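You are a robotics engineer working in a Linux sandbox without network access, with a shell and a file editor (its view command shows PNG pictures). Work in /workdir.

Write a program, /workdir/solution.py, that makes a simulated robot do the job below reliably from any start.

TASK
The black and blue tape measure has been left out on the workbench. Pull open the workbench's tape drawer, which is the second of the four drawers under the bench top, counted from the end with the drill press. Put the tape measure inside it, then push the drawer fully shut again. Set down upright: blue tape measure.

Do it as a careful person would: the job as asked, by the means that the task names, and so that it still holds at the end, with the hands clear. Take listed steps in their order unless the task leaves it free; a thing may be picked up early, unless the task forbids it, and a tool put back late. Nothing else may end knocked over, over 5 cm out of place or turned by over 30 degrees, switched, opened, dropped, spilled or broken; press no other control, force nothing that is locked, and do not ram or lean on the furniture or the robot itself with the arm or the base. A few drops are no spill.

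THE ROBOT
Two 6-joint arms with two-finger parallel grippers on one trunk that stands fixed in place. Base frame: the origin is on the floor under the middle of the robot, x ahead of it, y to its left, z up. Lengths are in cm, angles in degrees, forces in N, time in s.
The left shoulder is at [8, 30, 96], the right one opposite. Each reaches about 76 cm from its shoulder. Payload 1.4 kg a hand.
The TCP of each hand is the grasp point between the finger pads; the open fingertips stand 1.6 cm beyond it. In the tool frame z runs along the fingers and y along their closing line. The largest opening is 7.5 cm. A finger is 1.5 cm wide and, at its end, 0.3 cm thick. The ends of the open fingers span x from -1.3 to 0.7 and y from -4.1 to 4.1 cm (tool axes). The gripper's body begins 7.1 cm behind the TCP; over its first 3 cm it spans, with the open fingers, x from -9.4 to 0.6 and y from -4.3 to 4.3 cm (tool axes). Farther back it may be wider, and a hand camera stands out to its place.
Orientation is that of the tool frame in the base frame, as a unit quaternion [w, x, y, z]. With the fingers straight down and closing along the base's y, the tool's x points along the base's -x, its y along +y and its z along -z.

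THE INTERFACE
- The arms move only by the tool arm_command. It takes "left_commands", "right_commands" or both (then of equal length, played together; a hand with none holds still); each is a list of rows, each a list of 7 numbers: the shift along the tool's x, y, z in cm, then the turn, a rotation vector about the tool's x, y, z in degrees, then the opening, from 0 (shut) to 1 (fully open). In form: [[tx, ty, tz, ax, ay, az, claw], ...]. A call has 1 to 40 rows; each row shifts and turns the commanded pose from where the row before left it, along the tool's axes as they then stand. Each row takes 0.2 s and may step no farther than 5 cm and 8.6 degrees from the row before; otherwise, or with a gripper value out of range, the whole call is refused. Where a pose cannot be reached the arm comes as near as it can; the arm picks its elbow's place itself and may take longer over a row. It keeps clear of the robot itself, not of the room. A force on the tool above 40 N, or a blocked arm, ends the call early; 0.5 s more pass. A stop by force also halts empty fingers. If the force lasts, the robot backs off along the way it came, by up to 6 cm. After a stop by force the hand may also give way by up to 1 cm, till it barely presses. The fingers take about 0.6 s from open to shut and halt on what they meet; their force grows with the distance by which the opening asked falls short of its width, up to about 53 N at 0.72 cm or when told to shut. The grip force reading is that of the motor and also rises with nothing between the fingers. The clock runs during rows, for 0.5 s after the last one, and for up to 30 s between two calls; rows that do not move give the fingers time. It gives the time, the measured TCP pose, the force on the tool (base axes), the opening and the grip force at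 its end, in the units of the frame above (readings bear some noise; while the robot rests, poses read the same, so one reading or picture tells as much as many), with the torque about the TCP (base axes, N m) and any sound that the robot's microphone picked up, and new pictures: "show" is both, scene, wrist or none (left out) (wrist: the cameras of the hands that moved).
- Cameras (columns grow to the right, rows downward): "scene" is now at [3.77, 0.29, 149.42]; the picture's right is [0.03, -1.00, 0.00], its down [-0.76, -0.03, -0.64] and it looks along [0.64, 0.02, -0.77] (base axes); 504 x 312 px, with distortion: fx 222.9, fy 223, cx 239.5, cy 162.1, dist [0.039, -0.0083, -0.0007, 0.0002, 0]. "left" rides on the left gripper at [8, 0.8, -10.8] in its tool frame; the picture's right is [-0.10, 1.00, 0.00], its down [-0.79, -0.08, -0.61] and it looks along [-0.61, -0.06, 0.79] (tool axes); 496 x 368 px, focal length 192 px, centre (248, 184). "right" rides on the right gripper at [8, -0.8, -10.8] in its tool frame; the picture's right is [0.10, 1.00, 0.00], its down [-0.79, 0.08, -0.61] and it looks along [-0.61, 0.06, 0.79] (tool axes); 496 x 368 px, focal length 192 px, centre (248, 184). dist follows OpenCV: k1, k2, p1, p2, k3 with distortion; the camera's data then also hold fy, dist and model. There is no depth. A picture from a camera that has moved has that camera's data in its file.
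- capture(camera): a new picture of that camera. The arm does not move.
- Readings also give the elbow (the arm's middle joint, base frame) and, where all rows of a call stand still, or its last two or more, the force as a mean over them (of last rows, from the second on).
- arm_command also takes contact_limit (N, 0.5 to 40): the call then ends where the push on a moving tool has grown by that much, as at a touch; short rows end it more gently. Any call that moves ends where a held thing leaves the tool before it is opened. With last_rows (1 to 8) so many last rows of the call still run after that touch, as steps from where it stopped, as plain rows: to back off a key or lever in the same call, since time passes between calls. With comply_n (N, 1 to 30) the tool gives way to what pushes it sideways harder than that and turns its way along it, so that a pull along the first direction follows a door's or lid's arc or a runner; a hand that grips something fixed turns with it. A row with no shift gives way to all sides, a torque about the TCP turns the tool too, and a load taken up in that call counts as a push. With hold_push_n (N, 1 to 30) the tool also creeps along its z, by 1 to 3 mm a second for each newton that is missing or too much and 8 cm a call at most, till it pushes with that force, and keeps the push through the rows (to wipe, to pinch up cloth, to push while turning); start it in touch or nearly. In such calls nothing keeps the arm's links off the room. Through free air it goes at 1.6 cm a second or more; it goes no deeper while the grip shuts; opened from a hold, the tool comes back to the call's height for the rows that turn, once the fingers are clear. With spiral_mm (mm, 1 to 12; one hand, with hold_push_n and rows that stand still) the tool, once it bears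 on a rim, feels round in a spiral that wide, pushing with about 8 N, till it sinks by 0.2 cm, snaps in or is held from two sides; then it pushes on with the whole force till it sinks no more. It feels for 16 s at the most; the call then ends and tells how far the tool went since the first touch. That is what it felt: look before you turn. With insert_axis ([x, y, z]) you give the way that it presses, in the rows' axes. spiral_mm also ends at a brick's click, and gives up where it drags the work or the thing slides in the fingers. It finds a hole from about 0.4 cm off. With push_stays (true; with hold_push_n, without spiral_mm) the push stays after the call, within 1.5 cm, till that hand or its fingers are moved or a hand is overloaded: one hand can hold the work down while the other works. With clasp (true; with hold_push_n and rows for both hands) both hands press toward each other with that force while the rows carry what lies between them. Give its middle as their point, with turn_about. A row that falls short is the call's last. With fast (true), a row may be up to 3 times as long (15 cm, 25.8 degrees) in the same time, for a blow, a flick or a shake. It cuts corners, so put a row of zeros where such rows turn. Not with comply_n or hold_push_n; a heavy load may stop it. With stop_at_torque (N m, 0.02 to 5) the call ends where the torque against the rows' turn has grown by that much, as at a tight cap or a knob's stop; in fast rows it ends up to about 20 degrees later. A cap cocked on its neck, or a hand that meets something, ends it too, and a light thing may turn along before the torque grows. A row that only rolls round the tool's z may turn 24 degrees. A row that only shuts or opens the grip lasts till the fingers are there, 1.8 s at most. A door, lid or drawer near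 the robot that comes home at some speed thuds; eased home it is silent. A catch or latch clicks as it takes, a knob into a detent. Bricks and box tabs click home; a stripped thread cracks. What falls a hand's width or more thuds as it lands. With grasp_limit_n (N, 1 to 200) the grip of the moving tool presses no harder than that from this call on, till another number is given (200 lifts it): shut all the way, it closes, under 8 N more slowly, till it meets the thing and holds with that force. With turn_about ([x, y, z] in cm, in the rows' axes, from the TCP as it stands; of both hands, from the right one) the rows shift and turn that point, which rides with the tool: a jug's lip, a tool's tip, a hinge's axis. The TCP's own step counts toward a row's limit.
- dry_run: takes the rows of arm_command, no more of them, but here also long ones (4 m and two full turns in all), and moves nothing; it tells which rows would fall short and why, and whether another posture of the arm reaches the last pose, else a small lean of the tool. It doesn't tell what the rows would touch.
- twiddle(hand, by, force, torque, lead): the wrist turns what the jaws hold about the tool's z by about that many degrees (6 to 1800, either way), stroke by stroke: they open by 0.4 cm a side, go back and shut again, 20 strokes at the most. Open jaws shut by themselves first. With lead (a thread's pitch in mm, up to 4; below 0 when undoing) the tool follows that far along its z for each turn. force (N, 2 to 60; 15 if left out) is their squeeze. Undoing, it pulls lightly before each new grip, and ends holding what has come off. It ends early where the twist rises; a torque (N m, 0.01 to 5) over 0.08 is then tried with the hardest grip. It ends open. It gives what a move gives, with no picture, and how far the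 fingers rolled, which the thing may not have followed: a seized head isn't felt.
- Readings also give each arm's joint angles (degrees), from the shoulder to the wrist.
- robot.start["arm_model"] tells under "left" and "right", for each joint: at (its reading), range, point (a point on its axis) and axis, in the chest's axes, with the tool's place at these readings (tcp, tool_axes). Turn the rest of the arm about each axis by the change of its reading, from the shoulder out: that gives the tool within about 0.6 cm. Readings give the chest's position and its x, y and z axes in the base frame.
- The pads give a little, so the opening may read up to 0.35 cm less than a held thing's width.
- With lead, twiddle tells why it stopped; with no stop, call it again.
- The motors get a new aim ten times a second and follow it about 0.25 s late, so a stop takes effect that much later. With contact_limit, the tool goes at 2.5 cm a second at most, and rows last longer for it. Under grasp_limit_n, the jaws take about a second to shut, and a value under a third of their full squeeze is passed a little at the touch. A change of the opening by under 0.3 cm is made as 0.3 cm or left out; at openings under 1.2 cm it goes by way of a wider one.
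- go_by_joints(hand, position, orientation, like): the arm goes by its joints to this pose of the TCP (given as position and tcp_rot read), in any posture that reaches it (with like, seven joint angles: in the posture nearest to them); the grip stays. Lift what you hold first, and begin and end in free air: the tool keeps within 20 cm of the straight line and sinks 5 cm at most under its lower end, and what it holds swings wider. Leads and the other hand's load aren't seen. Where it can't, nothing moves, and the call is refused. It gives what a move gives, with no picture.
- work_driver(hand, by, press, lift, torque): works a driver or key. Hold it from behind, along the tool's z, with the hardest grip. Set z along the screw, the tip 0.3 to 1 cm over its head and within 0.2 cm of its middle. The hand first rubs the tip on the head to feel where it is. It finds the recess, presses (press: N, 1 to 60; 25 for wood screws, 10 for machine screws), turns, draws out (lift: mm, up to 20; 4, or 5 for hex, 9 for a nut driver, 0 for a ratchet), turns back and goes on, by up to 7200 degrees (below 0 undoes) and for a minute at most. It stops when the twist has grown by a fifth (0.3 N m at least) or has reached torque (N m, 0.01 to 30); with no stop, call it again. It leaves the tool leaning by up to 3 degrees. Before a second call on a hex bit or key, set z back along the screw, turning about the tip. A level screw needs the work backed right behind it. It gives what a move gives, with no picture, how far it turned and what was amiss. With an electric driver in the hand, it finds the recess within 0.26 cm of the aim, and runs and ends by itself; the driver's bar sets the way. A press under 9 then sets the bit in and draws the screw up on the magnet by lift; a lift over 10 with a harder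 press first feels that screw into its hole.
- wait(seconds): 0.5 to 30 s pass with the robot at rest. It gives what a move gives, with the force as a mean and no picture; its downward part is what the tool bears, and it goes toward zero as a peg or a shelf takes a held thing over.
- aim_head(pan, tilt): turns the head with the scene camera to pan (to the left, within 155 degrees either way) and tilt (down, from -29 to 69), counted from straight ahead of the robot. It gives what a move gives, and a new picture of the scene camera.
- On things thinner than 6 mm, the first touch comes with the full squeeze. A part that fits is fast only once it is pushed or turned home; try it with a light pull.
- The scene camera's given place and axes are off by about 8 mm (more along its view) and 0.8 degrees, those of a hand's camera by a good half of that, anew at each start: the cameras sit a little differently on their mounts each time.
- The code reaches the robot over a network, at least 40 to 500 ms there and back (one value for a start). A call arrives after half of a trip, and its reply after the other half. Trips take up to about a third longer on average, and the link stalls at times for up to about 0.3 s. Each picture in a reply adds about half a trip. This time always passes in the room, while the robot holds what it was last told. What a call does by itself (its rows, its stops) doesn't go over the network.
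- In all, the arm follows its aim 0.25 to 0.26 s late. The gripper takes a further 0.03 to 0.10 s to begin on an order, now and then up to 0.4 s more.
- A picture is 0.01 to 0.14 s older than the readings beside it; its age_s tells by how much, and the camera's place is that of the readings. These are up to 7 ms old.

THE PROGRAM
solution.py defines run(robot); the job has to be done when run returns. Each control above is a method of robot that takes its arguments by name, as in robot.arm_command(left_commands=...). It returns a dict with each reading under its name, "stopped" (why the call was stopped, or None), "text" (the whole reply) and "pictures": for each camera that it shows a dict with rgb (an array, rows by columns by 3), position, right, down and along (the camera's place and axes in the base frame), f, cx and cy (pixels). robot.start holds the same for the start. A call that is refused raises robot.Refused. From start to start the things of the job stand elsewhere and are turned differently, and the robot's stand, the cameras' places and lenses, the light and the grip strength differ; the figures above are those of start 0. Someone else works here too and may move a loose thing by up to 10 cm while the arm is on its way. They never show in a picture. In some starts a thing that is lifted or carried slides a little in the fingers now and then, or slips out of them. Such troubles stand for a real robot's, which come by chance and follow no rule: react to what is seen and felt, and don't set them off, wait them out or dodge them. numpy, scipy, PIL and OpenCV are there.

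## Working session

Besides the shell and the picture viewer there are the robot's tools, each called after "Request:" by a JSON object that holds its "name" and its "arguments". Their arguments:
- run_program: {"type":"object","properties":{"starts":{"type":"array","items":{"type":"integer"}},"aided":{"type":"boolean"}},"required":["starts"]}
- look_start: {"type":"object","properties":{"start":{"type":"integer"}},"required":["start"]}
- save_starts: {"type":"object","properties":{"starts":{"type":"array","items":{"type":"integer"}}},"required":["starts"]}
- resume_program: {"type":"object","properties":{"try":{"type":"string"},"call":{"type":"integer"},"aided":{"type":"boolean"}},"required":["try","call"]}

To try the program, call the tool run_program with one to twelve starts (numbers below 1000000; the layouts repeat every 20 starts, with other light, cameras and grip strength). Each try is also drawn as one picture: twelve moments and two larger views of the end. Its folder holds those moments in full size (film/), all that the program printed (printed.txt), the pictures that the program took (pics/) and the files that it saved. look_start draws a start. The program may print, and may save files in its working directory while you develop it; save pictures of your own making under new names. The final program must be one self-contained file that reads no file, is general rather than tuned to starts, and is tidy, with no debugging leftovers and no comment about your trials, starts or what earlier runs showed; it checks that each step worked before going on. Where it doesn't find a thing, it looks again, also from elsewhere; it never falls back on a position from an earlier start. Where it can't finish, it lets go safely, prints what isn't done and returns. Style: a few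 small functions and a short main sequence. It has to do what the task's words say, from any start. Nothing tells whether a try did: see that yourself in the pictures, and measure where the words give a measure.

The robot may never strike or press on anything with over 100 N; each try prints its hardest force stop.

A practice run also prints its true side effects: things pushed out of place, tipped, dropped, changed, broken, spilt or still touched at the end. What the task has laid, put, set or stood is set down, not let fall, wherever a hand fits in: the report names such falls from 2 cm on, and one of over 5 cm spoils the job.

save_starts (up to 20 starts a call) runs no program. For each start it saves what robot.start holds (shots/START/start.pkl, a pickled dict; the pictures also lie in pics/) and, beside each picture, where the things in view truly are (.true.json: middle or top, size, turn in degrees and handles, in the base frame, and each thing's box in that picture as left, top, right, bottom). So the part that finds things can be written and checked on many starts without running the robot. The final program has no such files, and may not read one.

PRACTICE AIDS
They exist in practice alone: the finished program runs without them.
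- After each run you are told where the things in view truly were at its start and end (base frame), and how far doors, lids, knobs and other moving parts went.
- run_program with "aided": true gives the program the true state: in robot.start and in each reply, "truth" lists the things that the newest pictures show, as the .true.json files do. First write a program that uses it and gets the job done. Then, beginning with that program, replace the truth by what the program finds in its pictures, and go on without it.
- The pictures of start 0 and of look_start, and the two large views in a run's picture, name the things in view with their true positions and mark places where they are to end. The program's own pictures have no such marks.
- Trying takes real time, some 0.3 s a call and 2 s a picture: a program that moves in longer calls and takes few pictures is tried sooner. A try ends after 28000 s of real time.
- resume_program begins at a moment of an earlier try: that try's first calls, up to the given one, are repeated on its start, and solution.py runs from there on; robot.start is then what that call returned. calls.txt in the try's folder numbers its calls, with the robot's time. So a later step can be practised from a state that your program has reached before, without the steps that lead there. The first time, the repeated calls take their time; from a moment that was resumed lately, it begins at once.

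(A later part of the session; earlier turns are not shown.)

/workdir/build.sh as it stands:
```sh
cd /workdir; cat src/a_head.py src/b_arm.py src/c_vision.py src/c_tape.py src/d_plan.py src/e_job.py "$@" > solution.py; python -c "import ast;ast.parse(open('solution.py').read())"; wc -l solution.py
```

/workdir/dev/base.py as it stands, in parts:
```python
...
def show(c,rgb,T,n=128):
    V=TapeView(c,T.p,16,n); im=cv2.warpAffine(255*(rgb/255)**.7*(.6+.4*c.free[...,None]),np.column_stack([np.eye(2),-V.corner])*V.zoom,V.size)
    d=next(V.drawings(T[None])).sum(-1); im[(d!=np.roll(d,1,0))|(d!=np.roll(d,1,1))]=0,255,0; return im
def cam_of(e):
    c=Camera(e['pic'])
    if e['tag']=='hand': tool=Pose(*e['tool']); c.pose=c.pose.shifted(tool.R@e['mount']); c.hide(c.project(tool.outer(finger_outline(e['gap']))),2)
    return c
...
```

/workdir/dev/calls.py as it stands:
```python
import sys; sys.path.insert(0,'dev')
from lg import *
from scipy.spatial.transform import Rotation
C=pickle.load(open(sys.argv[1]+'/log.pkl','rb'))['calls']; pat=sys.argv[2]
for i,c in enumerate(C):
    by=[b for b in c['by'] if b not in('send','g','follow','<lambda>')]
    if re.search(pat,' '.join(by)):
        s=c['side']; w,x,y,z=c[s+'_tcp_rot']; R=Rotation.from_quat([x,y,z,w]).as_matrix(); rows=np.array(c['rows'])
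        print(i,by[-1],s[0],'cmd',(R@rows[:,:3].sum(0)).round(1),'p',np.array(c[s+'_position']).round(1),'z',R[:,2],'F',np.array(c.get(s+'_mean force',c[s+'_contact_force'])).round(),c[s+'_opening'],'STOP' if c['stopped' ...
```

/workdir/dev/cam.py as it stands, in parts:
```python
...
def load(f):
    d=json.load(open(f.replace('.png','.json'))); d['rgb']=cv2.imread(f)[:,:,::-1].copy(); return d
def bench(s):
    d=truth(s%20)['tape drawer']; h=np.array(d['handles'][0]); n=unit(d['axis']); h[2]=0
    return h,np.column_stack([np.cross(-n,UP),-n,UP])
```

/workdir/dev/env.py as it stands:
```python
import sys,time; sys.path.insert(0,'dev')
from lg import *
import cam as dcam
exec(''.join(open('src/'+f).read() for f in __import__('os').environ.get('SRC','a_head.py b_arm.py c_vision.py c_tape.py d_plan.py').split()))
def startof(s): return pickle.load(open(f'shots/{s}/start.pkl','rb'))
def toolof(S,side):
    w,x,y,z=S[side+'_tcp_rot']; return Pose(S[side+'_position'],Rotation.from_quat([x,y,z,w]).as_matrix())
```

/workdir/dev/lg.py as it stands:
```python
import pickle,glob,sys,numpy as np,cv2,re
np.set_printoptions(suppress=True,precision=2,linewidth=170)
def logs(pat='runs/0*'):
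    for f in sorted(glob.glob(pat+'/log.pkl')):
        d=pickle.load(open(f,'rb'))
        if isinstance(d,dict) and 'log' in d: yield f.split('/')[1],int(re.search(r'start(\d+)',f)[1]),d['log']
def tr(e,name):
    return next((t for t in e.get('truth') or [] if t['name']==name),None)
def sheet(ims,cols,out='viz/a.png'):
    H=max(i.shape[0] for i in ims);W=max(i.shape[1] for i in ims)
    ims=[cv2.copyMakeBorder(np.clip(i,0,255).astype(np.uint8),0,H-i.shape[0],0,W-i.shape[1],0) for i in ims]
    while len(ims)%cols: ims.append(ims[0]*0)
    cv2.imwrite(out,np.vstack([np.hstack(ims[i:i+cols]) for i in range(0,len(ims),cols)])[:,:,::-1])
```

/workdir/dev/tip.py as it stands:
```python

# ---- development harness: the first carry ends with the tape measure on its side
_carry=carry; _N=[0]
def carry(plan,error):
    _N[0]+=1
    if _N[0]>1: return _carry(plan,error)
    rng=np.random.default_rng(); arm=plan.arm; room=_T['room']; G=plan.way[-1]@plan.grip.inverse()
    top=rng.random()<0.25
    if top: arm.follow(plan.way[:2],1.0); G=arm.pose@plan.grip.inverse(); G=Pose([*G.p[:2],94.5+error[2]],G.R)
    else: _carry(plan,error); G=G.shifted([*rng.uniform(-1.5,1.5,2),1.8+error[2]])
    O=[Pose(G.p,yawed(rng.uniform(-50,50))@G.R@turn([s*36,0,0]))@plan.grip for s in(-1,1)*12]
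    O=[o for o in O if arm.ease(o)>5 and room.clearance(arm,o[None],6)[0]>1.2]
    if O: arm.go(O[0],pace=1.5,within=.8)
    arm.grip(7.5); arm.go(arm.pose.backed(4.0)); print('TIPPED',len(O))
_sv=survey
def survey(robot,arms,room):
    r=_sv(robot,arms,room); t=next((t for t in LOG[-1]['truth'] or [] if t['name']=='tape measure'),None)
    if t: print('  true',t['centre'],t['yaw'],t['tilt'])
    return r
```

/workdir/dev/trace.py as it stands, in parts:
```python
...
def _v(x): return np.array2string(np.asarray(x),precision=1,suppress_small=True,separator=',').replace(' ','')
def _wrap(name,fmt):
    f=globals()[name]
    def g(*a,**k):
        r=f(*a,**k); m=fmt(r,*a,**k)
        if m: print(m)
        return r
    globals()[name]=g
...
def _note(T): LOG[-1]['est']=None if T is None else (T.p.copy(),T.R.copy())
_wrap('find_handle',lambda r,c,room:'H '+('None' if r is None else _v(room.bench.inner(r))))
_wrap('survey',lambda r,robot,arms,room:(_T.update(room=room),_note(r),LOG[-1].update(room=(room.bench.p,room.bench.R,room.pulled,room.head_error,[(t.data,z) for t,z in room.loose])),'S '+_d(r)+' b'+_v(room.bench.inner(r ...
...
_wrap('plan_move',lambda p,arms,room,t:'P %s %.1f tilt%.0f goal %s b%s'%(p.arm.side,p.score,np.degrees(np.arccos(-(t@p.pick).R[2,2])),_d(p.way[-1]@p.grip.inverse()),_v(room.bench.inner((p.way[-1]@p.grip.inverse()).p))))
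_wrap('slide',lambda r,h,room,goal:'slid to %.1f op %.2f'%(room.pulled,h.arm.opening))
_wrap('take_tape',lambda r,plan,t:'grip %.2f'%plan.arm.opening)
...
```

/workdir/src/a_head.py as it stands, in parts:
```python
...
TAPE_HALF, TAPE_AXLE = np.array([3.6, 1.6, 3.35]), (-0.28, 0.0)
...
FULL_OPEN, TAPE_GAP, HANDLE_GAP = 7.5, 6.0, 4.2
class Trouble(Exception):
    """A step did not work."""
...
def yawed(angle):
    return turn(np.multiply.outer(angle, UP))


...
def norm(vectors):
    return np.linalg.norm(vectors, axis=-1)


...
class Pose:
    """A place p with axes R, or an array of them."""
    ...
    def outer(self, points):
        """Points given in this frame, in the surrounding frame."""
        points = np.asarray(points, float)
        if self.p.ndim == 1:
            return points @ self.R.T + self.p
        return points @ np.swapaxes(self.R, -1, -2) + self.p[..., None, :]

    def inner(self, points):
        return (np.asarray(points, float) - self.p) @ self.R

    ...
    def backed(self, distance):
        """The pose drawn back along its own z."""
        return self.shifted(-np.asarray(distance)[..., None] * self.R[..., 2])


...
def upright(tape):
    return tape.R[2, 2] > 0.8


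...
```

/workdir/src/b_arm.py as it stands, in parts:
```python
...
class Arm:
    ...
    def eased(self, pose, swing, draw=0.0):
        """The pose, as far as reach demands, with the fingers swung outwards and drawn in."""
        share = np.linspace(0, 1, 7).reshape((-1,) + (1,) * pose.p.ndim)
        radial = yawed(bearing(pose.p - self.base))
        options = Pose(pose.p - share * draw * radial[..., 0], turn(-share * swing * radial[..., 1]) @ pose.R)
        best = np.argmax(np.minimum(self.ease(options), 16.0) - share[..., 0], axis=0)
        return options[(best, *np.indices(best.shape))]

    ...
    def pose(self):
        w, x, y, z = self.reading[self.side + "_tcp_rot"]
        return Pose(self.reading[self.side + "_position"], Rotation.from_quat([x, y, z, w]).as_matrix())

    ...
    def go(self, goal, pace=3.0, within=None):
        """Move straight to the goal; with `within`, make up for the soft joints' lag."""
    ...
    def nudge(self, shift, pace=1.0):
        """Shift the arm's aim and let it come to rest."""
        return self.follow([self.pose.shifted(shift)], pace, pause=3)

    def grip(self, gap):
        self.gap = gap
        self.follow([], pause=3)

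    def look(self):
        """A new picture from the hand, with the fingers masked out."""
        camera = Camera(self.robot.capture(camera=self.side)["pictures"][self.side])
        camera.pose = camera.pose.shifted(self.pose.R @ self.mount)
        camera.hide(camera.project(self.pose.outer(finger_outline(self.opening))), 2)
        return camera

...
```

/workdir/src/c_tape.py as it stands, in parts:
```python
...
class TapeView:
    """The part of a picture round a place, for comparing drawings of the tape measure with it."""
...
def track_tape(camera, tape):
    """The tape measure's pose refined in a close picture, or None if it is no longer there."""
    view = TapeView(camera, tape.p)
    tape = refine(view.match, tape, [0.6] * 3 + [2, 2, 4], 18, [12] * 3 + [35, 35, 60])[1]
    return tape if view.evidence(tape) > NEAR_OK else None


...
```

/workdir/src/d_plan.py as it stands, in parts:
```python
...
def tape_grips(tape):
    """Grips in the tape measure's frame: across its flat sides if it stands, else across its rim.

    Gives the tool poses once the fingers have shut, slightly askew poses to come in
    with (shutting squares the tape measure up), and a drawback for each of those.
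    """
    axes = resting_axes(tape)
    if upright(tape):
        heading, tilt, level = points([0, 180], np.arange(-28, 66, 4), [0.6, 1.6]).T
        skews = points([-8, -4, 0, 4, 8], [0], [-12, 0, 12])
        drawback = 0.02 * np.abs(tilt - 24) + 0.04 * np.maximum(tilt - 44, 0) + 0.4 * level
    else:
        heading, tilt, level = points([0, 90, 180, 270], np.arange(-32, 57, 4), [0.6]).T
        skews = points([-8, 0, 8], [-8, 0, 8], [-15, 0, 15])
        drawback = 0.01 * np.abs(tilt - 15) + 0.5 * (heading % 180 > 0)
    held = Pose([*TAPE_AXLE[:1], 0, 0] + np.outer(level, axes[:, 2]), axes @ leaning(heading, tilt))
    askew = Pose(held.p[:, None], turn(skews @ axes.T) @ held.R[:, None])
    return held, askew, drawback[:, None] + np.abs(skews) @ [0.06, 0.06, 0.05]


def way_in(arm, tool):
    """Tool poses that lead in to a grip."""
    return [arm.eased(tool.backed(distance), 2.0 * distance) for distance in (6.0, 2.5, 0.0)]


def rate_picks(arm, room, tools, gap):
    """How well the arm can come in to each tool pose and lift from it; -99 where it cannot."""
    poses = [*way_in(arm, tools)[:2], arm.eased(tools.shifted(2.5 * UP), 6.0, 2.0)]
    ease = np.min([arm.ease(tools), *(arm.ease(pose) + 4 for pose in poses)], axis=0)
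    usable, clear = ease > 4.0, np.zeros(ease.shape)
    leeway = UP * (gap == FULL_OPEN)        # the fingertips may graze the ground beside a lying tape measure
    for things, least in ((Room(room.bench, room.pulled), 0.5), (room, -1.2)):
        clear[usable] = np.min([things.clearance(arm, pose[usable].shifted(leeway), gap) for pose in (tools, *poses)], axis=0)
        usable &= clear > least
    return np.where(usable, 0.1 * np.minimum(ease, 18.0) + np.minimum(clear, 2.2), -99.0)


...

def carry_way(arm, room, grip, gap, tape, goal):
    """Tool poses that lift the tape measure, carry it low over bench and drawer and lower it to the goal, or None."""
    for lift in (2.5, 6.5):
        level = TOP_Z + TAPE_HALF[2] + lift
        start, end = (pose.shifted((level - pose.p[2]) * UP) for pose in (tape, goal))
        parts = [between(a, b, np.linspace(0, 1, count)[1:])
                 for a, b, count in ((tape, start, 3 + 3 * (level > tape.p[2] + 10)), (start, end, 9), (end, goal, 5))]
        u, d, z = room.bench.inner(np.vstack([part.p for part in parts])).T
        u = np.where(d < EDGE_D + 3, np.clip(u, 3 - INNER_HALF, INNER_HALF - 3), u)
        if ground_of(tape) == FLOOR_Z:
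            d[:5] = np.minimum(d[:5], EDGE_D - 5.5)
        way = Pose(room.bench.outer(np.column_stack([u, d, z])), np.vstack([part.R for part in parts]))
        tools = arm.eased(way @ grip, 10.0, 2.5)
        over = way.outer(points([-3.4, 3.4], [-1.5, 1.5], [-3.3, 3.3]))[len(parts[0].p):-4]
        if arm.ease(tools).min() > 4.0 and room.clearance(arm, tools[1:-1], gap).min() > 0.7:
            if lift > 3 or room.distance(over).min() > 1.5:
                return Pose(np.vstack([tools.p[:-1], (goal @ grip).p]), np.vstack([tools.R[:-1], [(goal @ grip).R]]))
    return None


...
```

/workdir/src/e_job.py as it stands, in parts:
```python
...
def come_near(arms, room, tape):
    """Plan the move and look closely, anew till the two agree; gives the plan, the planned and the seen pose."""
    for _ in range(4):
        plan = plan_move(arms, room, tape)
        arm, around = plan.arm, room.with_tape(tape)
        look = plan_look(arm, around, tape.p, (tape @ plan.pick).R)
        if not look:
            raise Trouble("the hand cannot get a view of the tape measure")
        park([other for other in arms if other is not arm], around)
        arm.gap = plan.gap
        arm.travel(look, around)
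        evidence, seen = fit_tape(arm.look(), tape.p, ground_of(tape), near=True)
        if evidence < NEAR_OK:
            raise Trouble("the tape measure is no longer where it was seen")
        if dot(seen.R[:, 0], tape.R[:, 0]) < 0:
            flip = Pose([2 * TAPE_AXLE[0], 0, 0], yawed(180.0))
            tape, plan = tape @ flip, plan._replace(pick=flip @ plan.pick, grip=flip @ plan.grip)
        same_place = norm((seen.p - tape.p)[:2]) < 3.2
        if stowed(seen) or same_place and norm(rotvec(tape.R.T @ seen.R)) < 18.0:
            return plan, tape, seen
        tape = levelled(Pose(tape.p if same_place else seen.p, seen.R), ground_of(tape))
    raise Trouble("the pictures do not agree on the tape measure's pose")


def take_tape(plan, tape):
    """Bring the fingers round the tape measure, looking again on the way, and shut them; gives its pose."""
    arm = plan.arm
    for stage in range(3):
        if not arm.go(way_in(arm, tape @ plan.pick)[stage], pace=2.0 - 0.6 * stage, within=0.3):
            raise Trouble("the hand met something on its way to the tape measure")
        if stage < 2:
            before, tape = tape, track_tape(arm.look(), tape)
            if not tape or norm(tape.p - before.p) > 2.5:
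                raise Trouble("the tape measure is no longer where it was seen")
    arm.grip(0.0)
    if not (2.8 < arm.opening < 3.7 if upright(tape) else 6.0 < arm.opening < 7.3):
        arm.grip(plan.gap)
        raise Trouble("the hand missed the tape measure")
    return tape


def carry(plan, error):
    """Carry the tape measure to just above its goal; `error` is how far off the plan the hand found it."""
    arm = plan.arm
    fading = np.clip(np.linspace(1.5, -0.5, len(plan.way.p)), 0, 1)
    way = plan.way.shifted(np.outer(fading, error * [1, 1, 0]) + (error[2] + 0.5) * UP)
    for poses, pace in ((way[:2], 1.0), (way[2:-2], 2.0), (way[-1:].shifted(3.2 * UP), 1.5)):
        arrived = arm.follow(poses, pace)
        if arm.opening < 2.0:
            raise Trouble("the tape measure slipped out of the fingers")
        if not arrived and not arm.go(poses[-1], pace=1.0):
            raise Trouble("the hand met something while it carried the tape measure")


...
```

Request:
{"name": "run_program", "arguments": {"starts": [0,7,18], "aided": true}}

```text
start 0: the program ran to its end; ended at 202 s after 93 calls; force stops 0; side effects: none; picture: runs/018_start0/film.png
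truly, at the start (base frame, cm): tape drawer middle [71.9, -23.5, 77.7], slid to 0.0 (shut 0.0, open 33.0); tape measure middle [51.4, -29.0, 93.3], turned -180.0 degrees; pine block middle [41.4, -37.1, 91.9], turned -135.0 degrees; pine block middle [46.3, -42.1, 91.9], turned -135.0 degrees; pine block middle [51.3, -47.0, 91.9], turned -135.0 degrees; rag drawer middle [38.3, -57.0, 77.7], slid to 0.0 (shut 0.0, open 33.0)
truly, at the end (base frame, cm): tape drawer middle [71.9, -23.5, 77.7], slid to -0.0 (shut 0.0, open 33.0); chuck guard middle [36.1, -61.5, 117.5], turned to 100.0 degrees (shut 0.0, open 100.0); pine block middle [41.4, -37.1, 91.9], turned -135.0 degrees; pine block middle [46.3, -42.1, 91.9], turned -135.0 degrees; pine block middle [51.3, -47.0, 91.9], turned -135.0 degrees; drill chuck middle [39.2, -73.2, 116.1], turned to 0.0 degrees (shut 0.0, open 360.0); drill quill middle [39.2, -73.2, 120.9], slid to -0.0 (shut 0.0, open 5.5); rag drawer middle [38.3, -57.0, 77.7], slid to 0.0 (shut 0.0, open 33.0)
truly, parts that move: tape drawer slides from 0 (shut) to 330 (open) mm: 0 at the start, 0 to 283 on the way, -0 at the end; rag drawer slides from 0 (shut) to 330 (open) mm: 0 at the start, 0 to 0 on the way, 0 at the end; chuck guard turns from 0 (shut) to 100 (open) degrees: 100 at the start, 100 to 100 on the way, 100 at the end; drill chuck turns from 0 (shut) to 360 (open) degrees: 0 at the start, 0 to 0 on the way, 0 at the end; drill quill slides from 0 (shut) to 55 (open) mm: -0 at the start, -0 to -0 on the way, -0 at the end; drill switch turns from 0 (shut) to 50 (open) degrees: -0 at the start, -0 to -0 on the way, -0 at the end; drill speed dial turns from 0 (shut) to 120 (open) degrees: -0 at the start, -0 to -0 on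 the way, -0 at the end; ultrasonic bath timer knob turns from 0 (shut) to 270 (open) degrees: 0 at the start, 0 to 0 on the way, 0 at the end
H [-2.,1.7,78.1]
H [-0.3,0.2,78.3]
slid to 28.6 op 0.98
H [0.6,-28.1,78.2]
S [51.2,-28.3,93.3] +z y-180 b[18.5,11.4,93.3]
  true [51.4, -29.0, 93.3] -180.0 1
P right 16.7 tilt12 goal [42.9,-10.6,78.8] +z y-136 b[12.,-7.,78.8]
F 1.86 [51.8,-28.7,93.3] +z y179
T 1.94 [-0.7,-0.2,0.5]
T 1.90 [-0.1,-0.1,0.1]
grip 3.19
TIPPED 15
down [48.2,-30.1,99.5]
S [50.8,-26.1,93.3] +z y159 b[17.2,9.6,93.3]
  true [51.1, -26.9, 93.3] 149.0 1
P right 16.6 tilt20 goal [41.5,-9.2,78.8] +z y149 b[12.,-9.,78.8]
F 1.94 [51.6,-26.8,93.1] +z y146
T 2.04 [-0.7,0.1,0.9]
T 1.95 [-0.2,0.1,0.1]
grip 3.16
down [42.6,-9.2,80.4]
S [43.1,-9.,78.8] +z y152 b[10.8,-8.,78.8]
  true [43.0, -9.8, 78.7] 152.0 1
H [0.6,-28.2,78.3]
slid to 0.0 op 0.95
H [0.1,0.4,78.5]
Done: the tape measure stands in the shut drawer.

start 7: the program ran to its end; ended at 134 s after 67 calls; force stops 0; side effects: tape measure was let fall 3 cm into its place; picture: runs/018_start7/film.png
truly, at the start (base frame, cm): tape drawer middle [71.9, -23.5, 77.7], slid to 0.0 (shut 0.0, open 33.0); tape measure middle [54.9, -22.9, 93.3], turned -12.0 degrees; pine block middle [41.4, -37.1, 91.9], turned -135.0 degrees; pine block middle [46.3, -42.1, 91.9], turned -135.0 degrees; pine block middle [51.3, -47.0, 91.9], turned -135.0 degrees; rag drawer middle [38.3, -57.0, 77.7], slid to 0.0 (shut 0.0, open 33.0)
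truly, at the end (base frame, cm): tape drawer middle [71.9, -23.5, 77.7], slid to -0.0 (shut 0.0, open 33.0); chuck guard middle [36.1, -61.5, 117.5], turned to 100.0 degrees (shut 0.0, open 100.0); pine block middle [41.4, -37.1, 91.9], turned -135.0 degrees; pine block middle [46.3, -42.1, 91.9], turned -135.0 degrees; pine block middle [51.3, -47.0, 91.9], turned -135.0 degrees; drill quill middle [39.2, -73.2, 120.9], slid to -0.0 (shut 0.0, open 5.5); rag drawer middle [38.3, -57.0, 77.7], slid to 0.0 (shut 0.0, open 33.0)
truly, parts that move: tape drawer slides from 0 (shut) to 330 (open) mm: 0 at the start, 0 to 284.4 on the way, -0 at the end; rag drawer slides from 0 (shut) to 330 (open) mm: 0 at the start, 0 to 0 on the way, 0 at the end; chuck guard turns from 0 (shut) to 100 (open) degrees: 100 at the start, 100 to 100 on the way, 100 at the end; drill chuck turns from 0 (shut) to 360 (open) degrees: 0 at the start, 0 to 0 on the way, 0 at the end; drill quill slides from 0 (shut) to 55 (open) mm: -0 at the start, -0 to -0 on the way, -0 at the end; drill switch turns from 0 (shut) to 50 (open) degrees: -0 at the start, -0 to -0 on the way, -0 at the end; ultrasonic bath timer knob turns from 0 (shut) to 270 (open) degrees: 0 at the start, 0 to 0 on the way, 0 at the end; ultrasonic bath power button slides from 0 (shut) to 2 (open) mm: -0 at the start, -0 to -0 on the way, -0 at the end
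H [1.,-0.3,81.]
H [0.3,0.,80.9]
slid to 29.0 op 0.97
H [-0.3,-28.9,80.5]
S [54.8,-23.5,93.3] +z y174 b[11.8,10.2,93.3]
  true [54.9, -22.9, 93.3] -12.0 1
P right 16.6 tilt24 goal [42.,-11.2,78.8] +z y135 b[12.,-7.5,78.8]
F 1.83 [56.4,-22.3,94.6] +z y-13
T 2.01 [-0.3,-0.1,0.2]
T 2.02 [-0.3,-0.1,-0.3]
grip 3.16
TIPPED 6
down [41.3,-9.4,85.6]
S [43.3,-16.4,78.8] +z y-38 b[14.8,-2.9,78.8]
  true [43.4, -15.8, 78.7] -29.0 1
H [-0.3,-28.8,80.5]
slid to 0.1 op 0.97
H [0.3,0.,81.]
Done: the tape measure stands in the shut drawer.

start 18: the program ran to its end; ended at 241 s after 130 calls; force stops 0; side effects: none; picture: runs/018_start18/film.png
truly, at the start (base frame, cm): tape drawer middle [71.9, -30.5, 77.7], slid to 0.0 (shut 0.0, open 33.0); tape measure middle [51.5, -31.8, 93.3], turned -48.0 degrees; pine block middle [41.4, -44.2, 91.9], turned -135.0 degrees; pine block middle [46.3, -49.1, 91.9], turned -135.0 degrees; pine block middle [51.3, -54.1, 91.9], turned -135.0 degrees; rag drawer middle [38.3, -64.1, 77.7], slid to 0.0 (shut 0.0, open 33.0)
truly, at the end (base frame, cm): tape drawer middle [71.9, -30.5, 77.7], slid to 0.01 (shut 0.0, open 33.0); pine block middle [41.4, -44.2, 91.9], turned -135.0 degrees; pine block middle [46.3, -49.1, 91.9], turned -135.0 degrees; chuck guard middle [36.1, -68.6, 117.5], turned to 100.0 degrees (shut 0.0, open 100.0); pine block middle [51.3, -54.1, 91.9], turned -135.0 degrees; rag drawer middle [38.3, -64.1, 77.7], slid to 0.0 (shut 0.0, open 33.0); drill chuck middle [39.2, -80.3, 116.1], turned to 0.0 degrees (shut 0.0, open 360.0); drill quill middle [39.2, -80.3, 120.9], slid to -0.0 (shut 0.0, open 5.5)
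truly, parts that move: tape drawer slides from 0 (shut) to 330 (open) mm: 0 at the start, 0 to 286.2 on the way, 0.1 at the end; rag drawer slides from 0 (shut) to 330 (open) mm: 0 at the start, 0 to 0 on the way, 0 at the end; chuck guard turns from 0 (shut) to 100 (open) degrees: 100 at the start, 100 to 100 on the way, 100 at the end; drill switch turns from 0 (shut) to 50 (open) degrees: -0 at the start, -0 to -0 on the way, -0 at the end; drill chuck turns from 0 (shut) to 360 (open) degrees: 0 at the start, 0 to 0 on the way, 0 at the end; drill quill slides from 0 (shut) to 55 (open) mm: -0 at the start, -0 to -0 on the way, -0 at the end; ultrasonic bath timer knob turns from 0 (shut) to 270 (open) degrees: 0 at the start, 0 to 0 on the way, 0 at the end; ultrasonic bath power button slides from 0 (shut) to 2 (open) mm: -0 at the start, -0 to -0 on the way, -0 at the end
H [0.5,-3.6,80.8]
H [-0.1,0.,80.7]
slid to 29.1 op 0.99
H [0.4,-28.7,80.4]
S [50.4,-32.,93.3] +z y-51 b[15.4,9.,93.3]
  true [51.5, -31.8, 93.3] -48.0 1
P right 16.7 tilt24 goal [41.4,-17.9,78.7] +z y-46 b[12.,-7.3,78.7]
F 1.85 [51.9,-31.6,94.2] +z y-48
T 1.92 [-0.4,0.2,0.2]
T 1.96 [-0.1,-0.2,-0.3]
grip 3.16
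TIPPED 8
down [41.2,-15.2,85.1]
S [41.8,-18.3,77.] -y y-18 b[12.,-6.8,77.]
  true [42.7, -18.3, 77.0] -19.0 90
P right 12.1 tilt12 goal [50.8,-36.1,93.3] +z y-136 b[18.,12.2,93.3]
F 2.04 [42.9,-17.4,76.8] -y y-18
T 1.97 [-0.2,-0.2,0.2]
T 1.89 [-0.1,-0.3,0.1]
grip 7.14
down [51.4,-35.8,94.2]
S [50.4,-36.3,93.3] +z y-135 b[18.4,12.1,93.3]
  true [52.0, -36.1, 93.3] -135.0 1
P right 16.3 tilt24 goal [40.,-16.5,78.7] +z y164 b[12.,-9.3,78.7]
F 1.92 [52.3,-36.1,93.8] +z y-136
T 1.69 [-0.2,-0.5,0.1]
T 1.62 [-0.2,-0.,-0.1]
grip 3.16
down [41.7,-16.2,79.9]
S [40.7,-16.7,78.8] +z y175 b[11.7,-8.7,78.7]
  true [42.0, -16.8, 78.7] 164.0 1
H [0.4,-28.7,80.4]
slid to 0.0 op 0.99
H [-0.1,-0.,80.8]
Done: the tape measure stands in the shut drawer.
```

```bash
cd /workdir && cat > dev/hv.py <<'EOF'
exec(open('dev/base.py').read())
ims=[]
for r in sys.argv[1:]:
    for e in pickle.load(open(r+'/log.pkl','rb'))['log']:
        if e['tag']=='hand' and e.get('est') is not None:
            T=Pose(*e['est']); c=cam_of(e); ims.append(show(c,e['pic']['rgb'],T,170)[::-1,::-1])
sheet(ims,9)
EOF
python dev/hv.py runs/018_start18; python dev/calls.py runs/018_start18 'take_tape|carry|set_down' | sed -n '18,42p' | cut -c1-140
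```

```text
41 go r cmd [-0.4 -0.4  0. ] p [ 42.4 -17.   79.5] z [-0.07 -0.25 -0.97] F [ 4.  2. -0.] 7.45  
42 go r cmd [0.1 0.1 0.5] p [ 42.4 -17.   79.5] z [-0.07 -0.25 -0.97] F [ 2.  3. -1.] 7.45  
43 go r cmd [0.2 0.1 0.5] p [ 42.4 -17.1  79.6] z [-0.07 -0.25 -0.97] F [-0. -1. -1.] 7.45  
44 go r cmd [-0.1 -0.7 -2. ] p [ 42.3 -17.6  78. ] z [-0.04 -0.24 -0.97] F [ 4.  1. -0.] 7.45  
45 go r cmd [-0.  -0.2 -0.3] p [ 42.4 -17.7  78.2] z [-0.04 -0.25 -0.97] F [-7. -4.  2.] 7.45  
46 go r cmd [-0.1 -0.1 -0.5] p [ 42.5 -17.7  78. ] z [-0.03 -0.25 -0.97] F [1. 1. 1.] 7.45  
47 go r cmd [-0.2 -0.1 -0.3] p [ 42.2 -18.   77.5] z [-0.05 -0.26 -0.97] F [-4. -2.  1.] 7.45  
48 grip r cmd [0. 0. 0.] p [ 42.2 -18.   77.5] z [-0.05 -0.26 -0.97] F [-1.  1.  1.] 7.14  
49 carry r cmd [0.3 0.1 9.8] p [ 42.2 -17.8  85.5] z [-0.08 -0.21 -0.97] F [-0.  0. -5.] 7.14  
50 carry r cmd [-15.1  -6.6  -4.8] p [ 49.8 -35.3  97.6] z [ 0.66 -0.65 -0.38] F [ 1.  0. -0.] 7.14  
51 carry r cmd [ 0.7 -0.2 -0.4] p [ 50.7 -35.5  97.1] z [ 0.66 -0.68 -0.34] F [1. 0. 2.] 7.14  
52 nudge r cmd [-0.   0.  -0.8] p [ 50.8 -35.5  96.3] z [ 0.65 -0.68 -0.34] F [ 0. -0. -0.] 7.14  
53 nudge r cmd [ 0.  -0.  -0.8] p [ 50.9 -35.6  95.6] z [ 0.65 -0.68 -0.34] F [-0.  0.  0.] 7.14  
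54 nudge r cmd [-0.   0.  -0.8] p [ 50.8 -35.6  94.8] z [ 0.65 -0.68 -0.34] F [ 0.  0. -0.] 7.14  
55 nudge r cmd [ 0.  -0.  -0.8] p [ 51.1 -35.5  94.3] z [ 0.66 -0.68 -0.33] F [-1. -0.  1.] 7.14  
56 nudge r cmd [ 0.  -0.  -0.8] p [ 51.5 -35.7  94.3] z [ 0.66 -0.68 -0.31] F [-1.  0.  2.] 7.14  
57 nudge r cmd [ 0.  -0.  -0.8] p [ 51.5 -35.8  94.3] z [ 0.66 -0.69 -0.29] F [-1.  0.  3.] 7.14  
58 nudge r cmd [ 0.  -0.   1.1] p [ 51.5 -35.8  94.3] z [ 0.66 -0.69 -0.3 ] F [-0. -0. -2.] 7.14  
59 grip r cmd [0. 0. 0.] p [ 51.4 -35.8  94.2] z [ 0.65 -0.69 -0.3 ] F [-1. -1. -2.] 7.51  
64 go r cmd [ 3.7 -0.1 -3.6] p [ 50.5 -37.3  99.7] z [ 0.36  0.28 -0.89] F [-7.  3. -3.] 5.98  
65 go r cmd [-0.1 -0.3  0.1] p [ 50.6 -37.8  99.9] z [ 0.37  0.29 -0.88] F [-6.  2. -4.] 5.98  
66 go r cmd [ 0.7  0.7 -3.1] p [ 51.3 -37.3  97.2] z [ 0.35  0.3  -0.89] F [-1. -1.  1.] 5.98  
67 go r cmd [ 0.1  0.2 -0.4] p [ 51.4 -36.9  96.4] z [ 0.34  0.3  -0.89] F [-5.  1. -2.] 5.98  
68 go r cmd [-0.  -0.2  0.4] p [ 51.4 -37.1  96.8] z [ 0.34  0.29 -0.89] F [ 3. -0.  2.] 5.98  
69 go r cmd [ 0.7  0.7 -2.3] p [ 52.  -36.5  94.6] z [ 0.35  0.29 -0.89] F [-0.  0.  2.] 5.98  
```

View /workdir/viz/a.png

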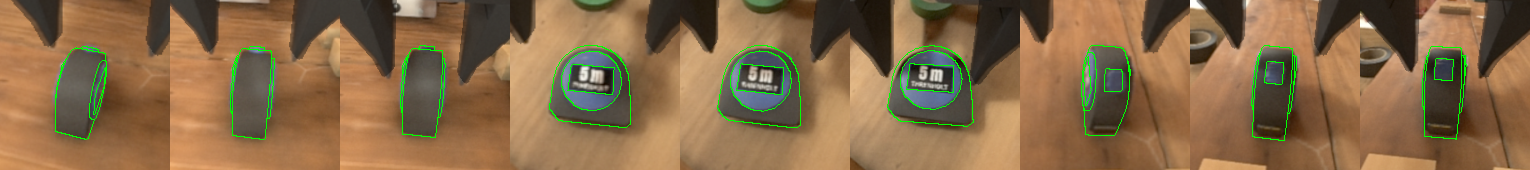

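```bash
cd /workdir && python - <<'EOF'
s=open('src/d_plan.py').read()
s=s.replace("held = Pose([*TAPE_AXLE[:1], 0, 0] + np.outer(level, axes[:, 2]),","held = Pose(np.outer(level, axes[:, 2]),")
open('src/d_plan.py','w').write(s)
s=open('src/e_job.py').read()
a=s.index('def take_tape'); b=s.index('def carry')
s=s[:a]+'''def take_tape(plan, tape):
    """Bring the fingers round the tape measure, looking again on the way, and shut them; gives its pose."""
    arm = plan.arm
    for stage in range(2):
        if not arm.go(way_in(arm, tape @ plan.pick)[stage], pace=2.0, within=0.3):
            raise Trouble("the hand met something on its way to the tape measure")
        before, tape = tape, track_tape(arm.look(), tape)
        if not tape or norm(tape.p - before.p) > 2.5:
            raise Trouble("the tape measure is no longer where it was seen")
    tool = tape @ plan.pick
    arm.go(tool.backed(plan_stand_off(tape, tool)), pace=1.0, within=0.15)
    arm.go(tool, pace=0.6)
    for aside in (0.0, 0.4, -0.8, 1.2, -1.6):
        print('left', tool.inner(arm.pose.p).round(2))
        if tool.inner(arm.pose.p)[2] > -0.8:
            break
        arm.nudge(tool.R @ [0, aside, 0.4], pace=0.3)
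    arm.grip(0.0)
    if not (2.8 < arm.opening < 3.7 if upright(tape) else 6.0 < arm.opening < 7.35):
        arm.grip(plan.gap)
        raise Trouble("the hand missed the tape measure")
    return tape


def plan_stand_off(tape, tool):
    return 2.5 if upright(tape) else 3.0 / max(-tool.R[2, 2], 0.6)


'''+s[b:]
s=s.replace("flip = Pose([2 * TAPE_AXLE[0], 0, 0], yawed(180.0))","flip = Pose(np.zeros(3), yawed(180.0))")
open('src/e_job.py','w').write(s)
EOF
grep -n "def way_in" -A4 src/d_plan.py
```

```text
80:def way_in(arm, tool):
81-    """Tool poses that lead in to a grip."""
82-    return [arm.eased(tool.backed(distance), 2.0 * distance) for distance in (6.0, 2.5, 0.0)]
83-
84-
```

```bash
cd /workdir && python - <<'EOF'
s=open('src/d_plan.py').read()
s=s.replace('''def way_in(arm, tool):
    """Tool poses that lead in to a grip."""
    return [arm.eased(tool.backed(distance), 2.0 * distance) for distance in (6.0, 2.5, 0.0)]''','''def way_in(arm, tool, gap):
    """The two tool poses from which the hand looks on its way in to a grip."""
    far, near = (6.0, 2.5) if gap == TAPE_GAP else (7.5, 4.5)
    return arm.eased(tool.backed(far), 12.0), arm.eased(tool.backed(near), 4.0)''').replace("*way_in(arm, tools)[:2]","*way_in(arm, tools, gap)")
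open('src/d_plan.py','w').write(s)
s=open('src/e_job.py').read()
s=s.replace("way_in(arm, tape @ plan.pick)[stage]","way_in(arm, tape @ plan.pick, plan.gap)[stage]")
s=s.replace("    arm.go(tool.backed(plan_stand_off(tape, tool)), pace=1.0, within=0.15)\n","    arm.go(way_in(arm, tool, plan.gap)[1], pace=1.0, within=0.2)\n")
a=s.index('def plan_stand_off'); b=s.index('def carry'); s=s[:a]+s[b:]
open('src/e_job.py','w').write(s)
s=open('dev/tip.py').read().replace("s*36","s*52").replace("94.5+","95.0+").replace("1.8+error","2.0+error").replace("(-1,1)*12","(-1,1)*30")
open('dev/tip.py','w').write(s)
s=open('dev/trace.py').read()
s=s.replace("_wrap('find_handle',lambda r,c,room:'H '+('None' if r is None else _v(room.bench.inner(r))))","_wrap('find_handle',lambda r,c,room:'H None' if r is None else None)").replace("lambda r,h,room,goal:'slid to %.1f op %.2f'%(room.pulled,h.arm.opening)","lambda r,h,room,goal:None")
open('dev/trace.py','w').write(s)
EOF
sh build.sh dev/trace.py dev/tip.py
```

```text
1235 solution.py
```

Request:
{"name": "run_program", "arguments": {"starts": [2,7,11,16], "aided": true}}

```text
start 2: the program ran to its end; ended at 141 s after 72 calls; force stops 0; side effects: tape measure was let fall 4 cm into its place; picture: runs/019_start2/film.png
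truly, at the start (base frame, cm): tape drawer middle [75.4, -27.0, 77.7], slid to 0.0 (shut 0.0, open 33.0); tape measure middle [49.9, -30.3, 93.3], turned 23.0 degrees; pine block middle [44.9, -40.7, 91.9], turned -135.0 degrees; pine block middle [49.9, -45.6, 91.9], turned -135.0 degrees; pine block middle [54.8, -50.6, 91.9], turned -135.0 degrees; rag drawer middle [41.8, -60.6, 77.7], slid to 0.0 (shut 0.0, open 33.0)
truly, at the end (base frame, cm): tape drawer middle [75.4, -27.0, 77.7], slid to 0.01 (shut 0.0, open 33.0); pine block middle [44.9, -40.7, 91.9], turned -135.0 degrees; chuck guard middle [39.6, -65.1, 117.5], turned to 100.0 degrees (shut 0.0, open 100.0); pine block middle [49.9, -45.6, 91.9], turned -135.0 degrees; pine block middle [54.8, -50.6, 91.9], turned -135.0 degrees; rag drawer middle [41.8, -60.6, 77.7], slid to 0.0 (shut 0.0, open 33.0); drill chuck middle [42.8, -76.7, 116.1], turned to 0.0 degrees (shut 0.0, open 360.0); drill quill middle [42.8, -76.7, 120.9], slid to -0.0 (shut 0.0, open 5.5)
truly, parts that move: tape drawer slides from 0 (shut) to 330 (open) mm: 0 at the start, 0 to 289.8 on the way, 0.1 at the end; rag drawer slides from 0 (shut) to 330 (open) mm: 0 at the start, 0 to 0 on the way, 0 at the end; drill chuck turns from 0 (shut) to 360 (open) degrees: 0 at the start, 0 to 0 on the way, 0 at the end; drill quill slides from 0 (shut) to 55 (open) mm: -0 at the start, -0 to -0 on the way, -0 at the end; drill switch turns from 0 (shut) to 50 (open) degrees: -0 at the start, -0 to -0 on the way, -0 at the end; chuck guard turns from 0 (shut) to 100 (open) degrees: 100 at the start, 100 to 100 on the way, 100 at the end; ultrasonic bath timer knob turns from 0 (shut) to 270 (open) degrees: 0 at the start, 0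 to 0 on the way, 0 at the end; ultrasonic bath power button slides from 0 (shut) to 2 (open) mm: -0 at the start, -0 to -0 on the way, -0 at the end
S [49.1,-31.3,93.3] +z y-150 b[20.8,6.8,93.3]
  true [49.9, -30.3, 93.3] 23.0 1
P right 17.0 tilt12 goal [45.,-15.,78.8] +z y-134 b[12.,-7.5,78.8]
F 1.58 [50.6,-30.4,94.1] +z y28
T 1.64 [-0.1,0.1,0.1]
T 1.61 [-0.2,0.1,-0.3]
left [-0.24 -0.18 -0.79]
grip 3.16
TIPPED 0
down [44.5,-15.6,87.5]
S [42.9,-16.2,78.8] +z y52 b[14.3,-8.2,78.8]
  true [43.8, -15.9, 78.7] 51.0 1
Done: the tape measure stands in the shut drawer.

start 7: the program ran to its end; ended at 157 s after 77 calls; force stops 0; side effects: tape measure tipped; tape measure was dropped, not set down; tape measure was let fall 5 cm into its place; picture: runs/019_start7/film.png
truly, at the start (base frame, cm): tape drawer middle [71.9, -23.5, 77.7], slid to 0.0 (shut 0.0, open 33.0); tape measure middle [54.9, -22.9, 93.3], turned -12.0 degrees; pine block middle [41.4, -37.1, 91.9], turned -135.0 degrees; pine block middle [46.3, -42.1, 91.9], turned -135.0 degrees; pine block middle [51.3, -47.0, 91.9], turned -135.0 degrees; rag drawer middle [38.3, -57.0, 77.7], slid to 0.0 (shut 0.0, open 33.0)
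truly, at the end (base frame, cm): tape drawer middle [71.9, -23.5, 77.7], slid to -0.0 (shut 0.0, open 33.0); pine block middle [41.4, -37.1, 91.9], turned -135.0 degrees; chuck guard middle [36.1, -61.5, 117.5], turned to 100.0 degrees (shut 0.0, open 100.0); pine block middle [46.3, -42.1, 91.9], turned -135.0 degrees; pine block middle [51.3, -47.0, 91.9], turned -135.0 degrees; drill chuck middle [39.2, -73.2, 116.1], turned to 0.0 degrees (shut 0.0, open 360.0); rag drawer middle [38.3, -57.0, 77.7], slid to 0.0 (shut 0.0, open 33.0); drill quill middle [39.2, -73.2, 120.9], slid to -0.0 (shut 0.0, open 5.5)
truly, parts that move: tape drawer slides from 0 (shut) to 330 (open) mm: 0 at the start, 0 to 284.3 on the way, -0 at the end; rag drawer slides from 0 (shut) to 330 (open) mm: 0 at the start, 0 to 0 on the way, 0 at the end; chuck guard turns from 0 (shut) to 100 (open) degrees: 100 at the start, 100 to 100 on the way, 100 at the end; drill chuck turns from 0 (shut) to 360 (open) degrees: 0 at the start, 0 to 0 on the way, 0 at the end; drill quill slides from 0 (shut) to 55 (open) mm: -0 at the start, -0 to -0 on the way, -0 at the end; drill switch turns from 0 (shut) to 50 (open) degrees: -0 at the start, -0 to -0 on the way, -0 at the end; ultrasonic bath timer knob turns from 0 (shut) to 270 (open) degrees: 0 at the start, 0 to 0 on the way, 0 at the end; ultrasonic bath power button slides from 0 (shut) to 2 (open) mm: -0 at the start, -0 to -0 on the way, -0 at the end
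S [54.3,-23.4,93.3] +z y174 b[11.9,10.2,93.4]
  true [54.9, -22.9, 93.3] -12.0 1
P right 16.6 tilt24 goal [41.7,-11.1,78.8] +z y135 b[12.,-7.4,78.8]
F 1.84 [56.1,-22.3,94.9] +z y-13
T 2.02 [-0.1,-0.2,0.]
T 1.98 [-0.4,-0.1,-0.1]
left [-0.42 -0.04 -0.95]
left [-0.45  0.02 -0.71]
grip 3.16
TIPPED 0
down [40.4,-10.1,87.9]
S [38.5,-15.4,77.] -y y-150 b[17.2,-6.7,77.]
  true [39.3, -14.8, 77.0] -66.0 90
P right 12.5 tilt4 goal [51.4,-29.2,91.6] -y y75 b[18.,12.2,91.6]
F 1.94 [40.1,-13.2,76.2] +y y-68
P right 12.5 tilt4 goal [51.4,-29.2,91.6] +y y-120 b[18.,12.2,91.6]
F 1.71 [40.5,-12.6,77.9] +z y116
Done: the tape measure stands in the shut drawer.

start 11: the program ran to its end; ended at 130 s after 70 calls; force stops 0; side effects: tape measure was let fall 3 cm into its place; picture: runs/019_start11/film.png
truly, at the start (base frame, cm): tape drawer middle [75.4, -19.9, 77.7], slid to 0.0 (shut 0.0, open 33.0); tape measure middle [53.5, -24.3, 93.3], turned -59.0 degrees; pine block middle [44.9, -33.6, 91.9], turned -135.0 degrees; pine block middle [49.9, -38.5, 91.9], turned -135.0 degrees; pine block middle [54.8, -43.5, 91.9], turned -135.0 degrees; rag drawer middle [41.8, -53.5, 77.7], slid to 0.0 (shut 0.0, open 33.0)
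truly, at the end (base frame, cm): tape drawer middle [75.4, -19.9, 77.7], slid to -0.0 (shut 0.0, open 33.0); chuck guard middle [39.6, -58.0, 117.5], turned to 100.0 degrees (shut 0.0, open 100.0); pine block middle [44.9, -33.6, 91.9], turned -135.0 degrees; pine block middle [49.9, -38.5, 91.9], turned -135.0 degrees; pine block middle [54.8, -43.5, 91.9], turned -135.0 degrees; rag drawer middle [41.8, -53.5, 77.7], slid to 0.0 (shut 0.0, open 33.0)
truly, parts that move: tape drawer slides from 0 (shut) to 330 (open) mm: 0 at the start, 0 to 285.6 on the way, -0 at the end; rag drawer slides from 0 (shut) to 330 (open) mm: 0 at the start, 0 to 0 on the way, 0 at the end; chuck guard turns from 0 (shut) to 100 (open) degrees: 100 at the start, 100 to 100 on the way, 100 at the end; drill chuck turns from 0 (shut) to 360 (open) degrees: 0 at the start, 0 to 0 on the way, 0 at the end; drill switch turns from 0 (shut) to 50 (open) degrees: -0 at the start, -0 to -0 on the way, -0 at the end; ultrasonic bath timer knob turns from 0 (shut) to 270 (open) degrees: 0 at the start, 0 to 0 on the way, 0 at the end; ultrasonic bath power button slides from 0 (shut) to 2 (open) mm: -0 at the start, -0 to -0 on the way, -0 at the end
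S [52.8,-24.5,93.3] +z y-58 b[18.5,10.,93.3]
  true [53.5, -24.3, 93.3] -59.0 1
P right 16.3 tilt24 goal [45.5,-7.6,78.8] +z y-46 b[12.,-7.2,78.8]
F 1.98 [53.8,-24.1,93.8] +z y-58
T 2.06 [-0.5,0.4,0.3]
T 2.04 [0.1,-0.2,-0.5]
left [-0.03  0.11 -0.13]
grip 3.22
TIPPED 0
down [44.4,-6.6,86.3]
S [45.3,-8.6,78.8] +z y-38 b[12.9,-6.6,78.8]
  true [45.4, -8.3, 78.7] -38.0 1
Done: the tape measure stands in the shut drawer.

start 16: the program ran to its end; ended at 144 s after 75 calls; force stops 0; side effects: none; picture: runs/019_start16/film.png
truly, at the start (base frame, cm): tape drawer middle [71.9, -23.5, 77.7], slid to 0.0 (shut 0.0, open 33.0); tape measure middle [59.8, -19.9, 93.3], turned 50.0 degrees; pine block middle [41.4, -37.1, 91.9], turned -135.0 degrees; pine block middle [46.3, -42.1, 91.9], turned -135.0 degrees; pine block middle [51.3, -47.0, 91.9], turned -135.0 degrees; rag drawer middle [38.3, -57.0, 77.7], slid to 0.0 (shut 0.0, open 33.0)
truly, at the end (base frame, cm): tape drawer middle [71.9, -23.4, 77.7], slid to 0.01 (shut 0.0, open 33.0); chuck guard middle [36.1, -61.5, 117.5], turned to 100.0 degrees (shut 0.0, open 100.0); pine block middle [41.4, -37.1, 91.9], turned -135.0 degrees; pine block middle [46.3, -42.1, 91.9], turned -135.0 degrees; pine block middle [51.3, -47.0, 91.9], turned -135.0 degrees; drill quill middle [39.2, -73.2, 120.9], slid to -0.0 (shut 0.0, open 5.5); rag drawer middle [38.3, -57.0, 77.7], slid to 0.0 (shut 0.0, open 33.0)
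truly, parts that move: tape drawer slides from 0 (shut) to 330 (open) mm: 0 at the start, 0 to 286.2 on the way, 0.1 at the end; rag drawer slides from 0 (shut) to 330 (open) mm: 0 at the start, 0 to 0 on the way, 0 at the end; chuck guard turns from 0 (shut) to 100 (open) degrees: 100 at the start, 100 to 100 on the way, 100 at the end; drill chuck turns from 0 (shut) to 360 (open) degrees: 0 at the start, 0 to 0 on the way, 0 at the end; drill quill slides from 0 (shut) to 55 (open) mm: -0 at the start, -0 to -0 on the way, -0 at the end; drill switch turns from 0 (shut) to 50 (open) degrees: -0 at the start, -0 to -0 on the way, -0 at the end; drill speed dial turns from 0 (shut) to 120 (open) degrees: -0 at the start, -0 to -0 on the way, -0 at the end; ultrasonic bath timer knob turns from 0 (shut) to 270 (open) degrees: 0 at the start, 0 to 0 on the way, 0 at the end
S [58.8,-20.9,93.3] +z y-123 b[6.4,11.4,93.4]
  true [59.8, -19.9, 93.3] 50.0 1
P right 15.2 tilt36 goal [37.2,-7.,78.8] +z y-60 b[12.,-13.6,78.8]
F 1.78 [59.2,-19.7,94.1] +z y56
T 1.22 [0.3,-0.4,-0.1]
T 1.31 [0.,0.,-0.1]
left [-0.9   0.1  -1.26]
left [-0.82  0.1  -0.87]
left [-0.42  0.46  0.18]
grip 3.17
TIPPED 0
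down [37.3,-8.2,86.3]
S [36.,-8.3,78.8] +z y128 b[13.7,-13.6,78.8]
  true [37.1, -8.0, 78.7] 127.0 1
Done: the tape measure stands in the shut drawer.
```

```bash
cd /workdir && cat > dev/hv.py <<'EOF'
exec(open('dev/base.py').read())
ims=[]
for r in sys.argv[1:]:
    r,*k=r.split(':'); E=[e for e in pickle.load(open(r+'/log.pkl','rb'))['log'] if e.get('est') is not None]
    for e in ([E[int(i)] for i in k[0].split(',')] if k else E):
        T=Pose(*e['est']); c=cam_of(e); f=-1 if e['tag']=='hand' else 1; V=TapeView(c,T.p,16,190)
        ims+=[show(c,e['pic']['rgb'],T,190)[::f,::f],np.dstack([V.colours[...,0]*127+128,V.colours[...,0]*60+60,V.colours[...,1]*127+128])[::f,::f]]
sheet(ims,8)
EOF
python dev/hv.py runs/019_start7:4,5,6 runs/019_start16:1,2,3 runs/019_start2:1,3
```

```text
(no output)
```

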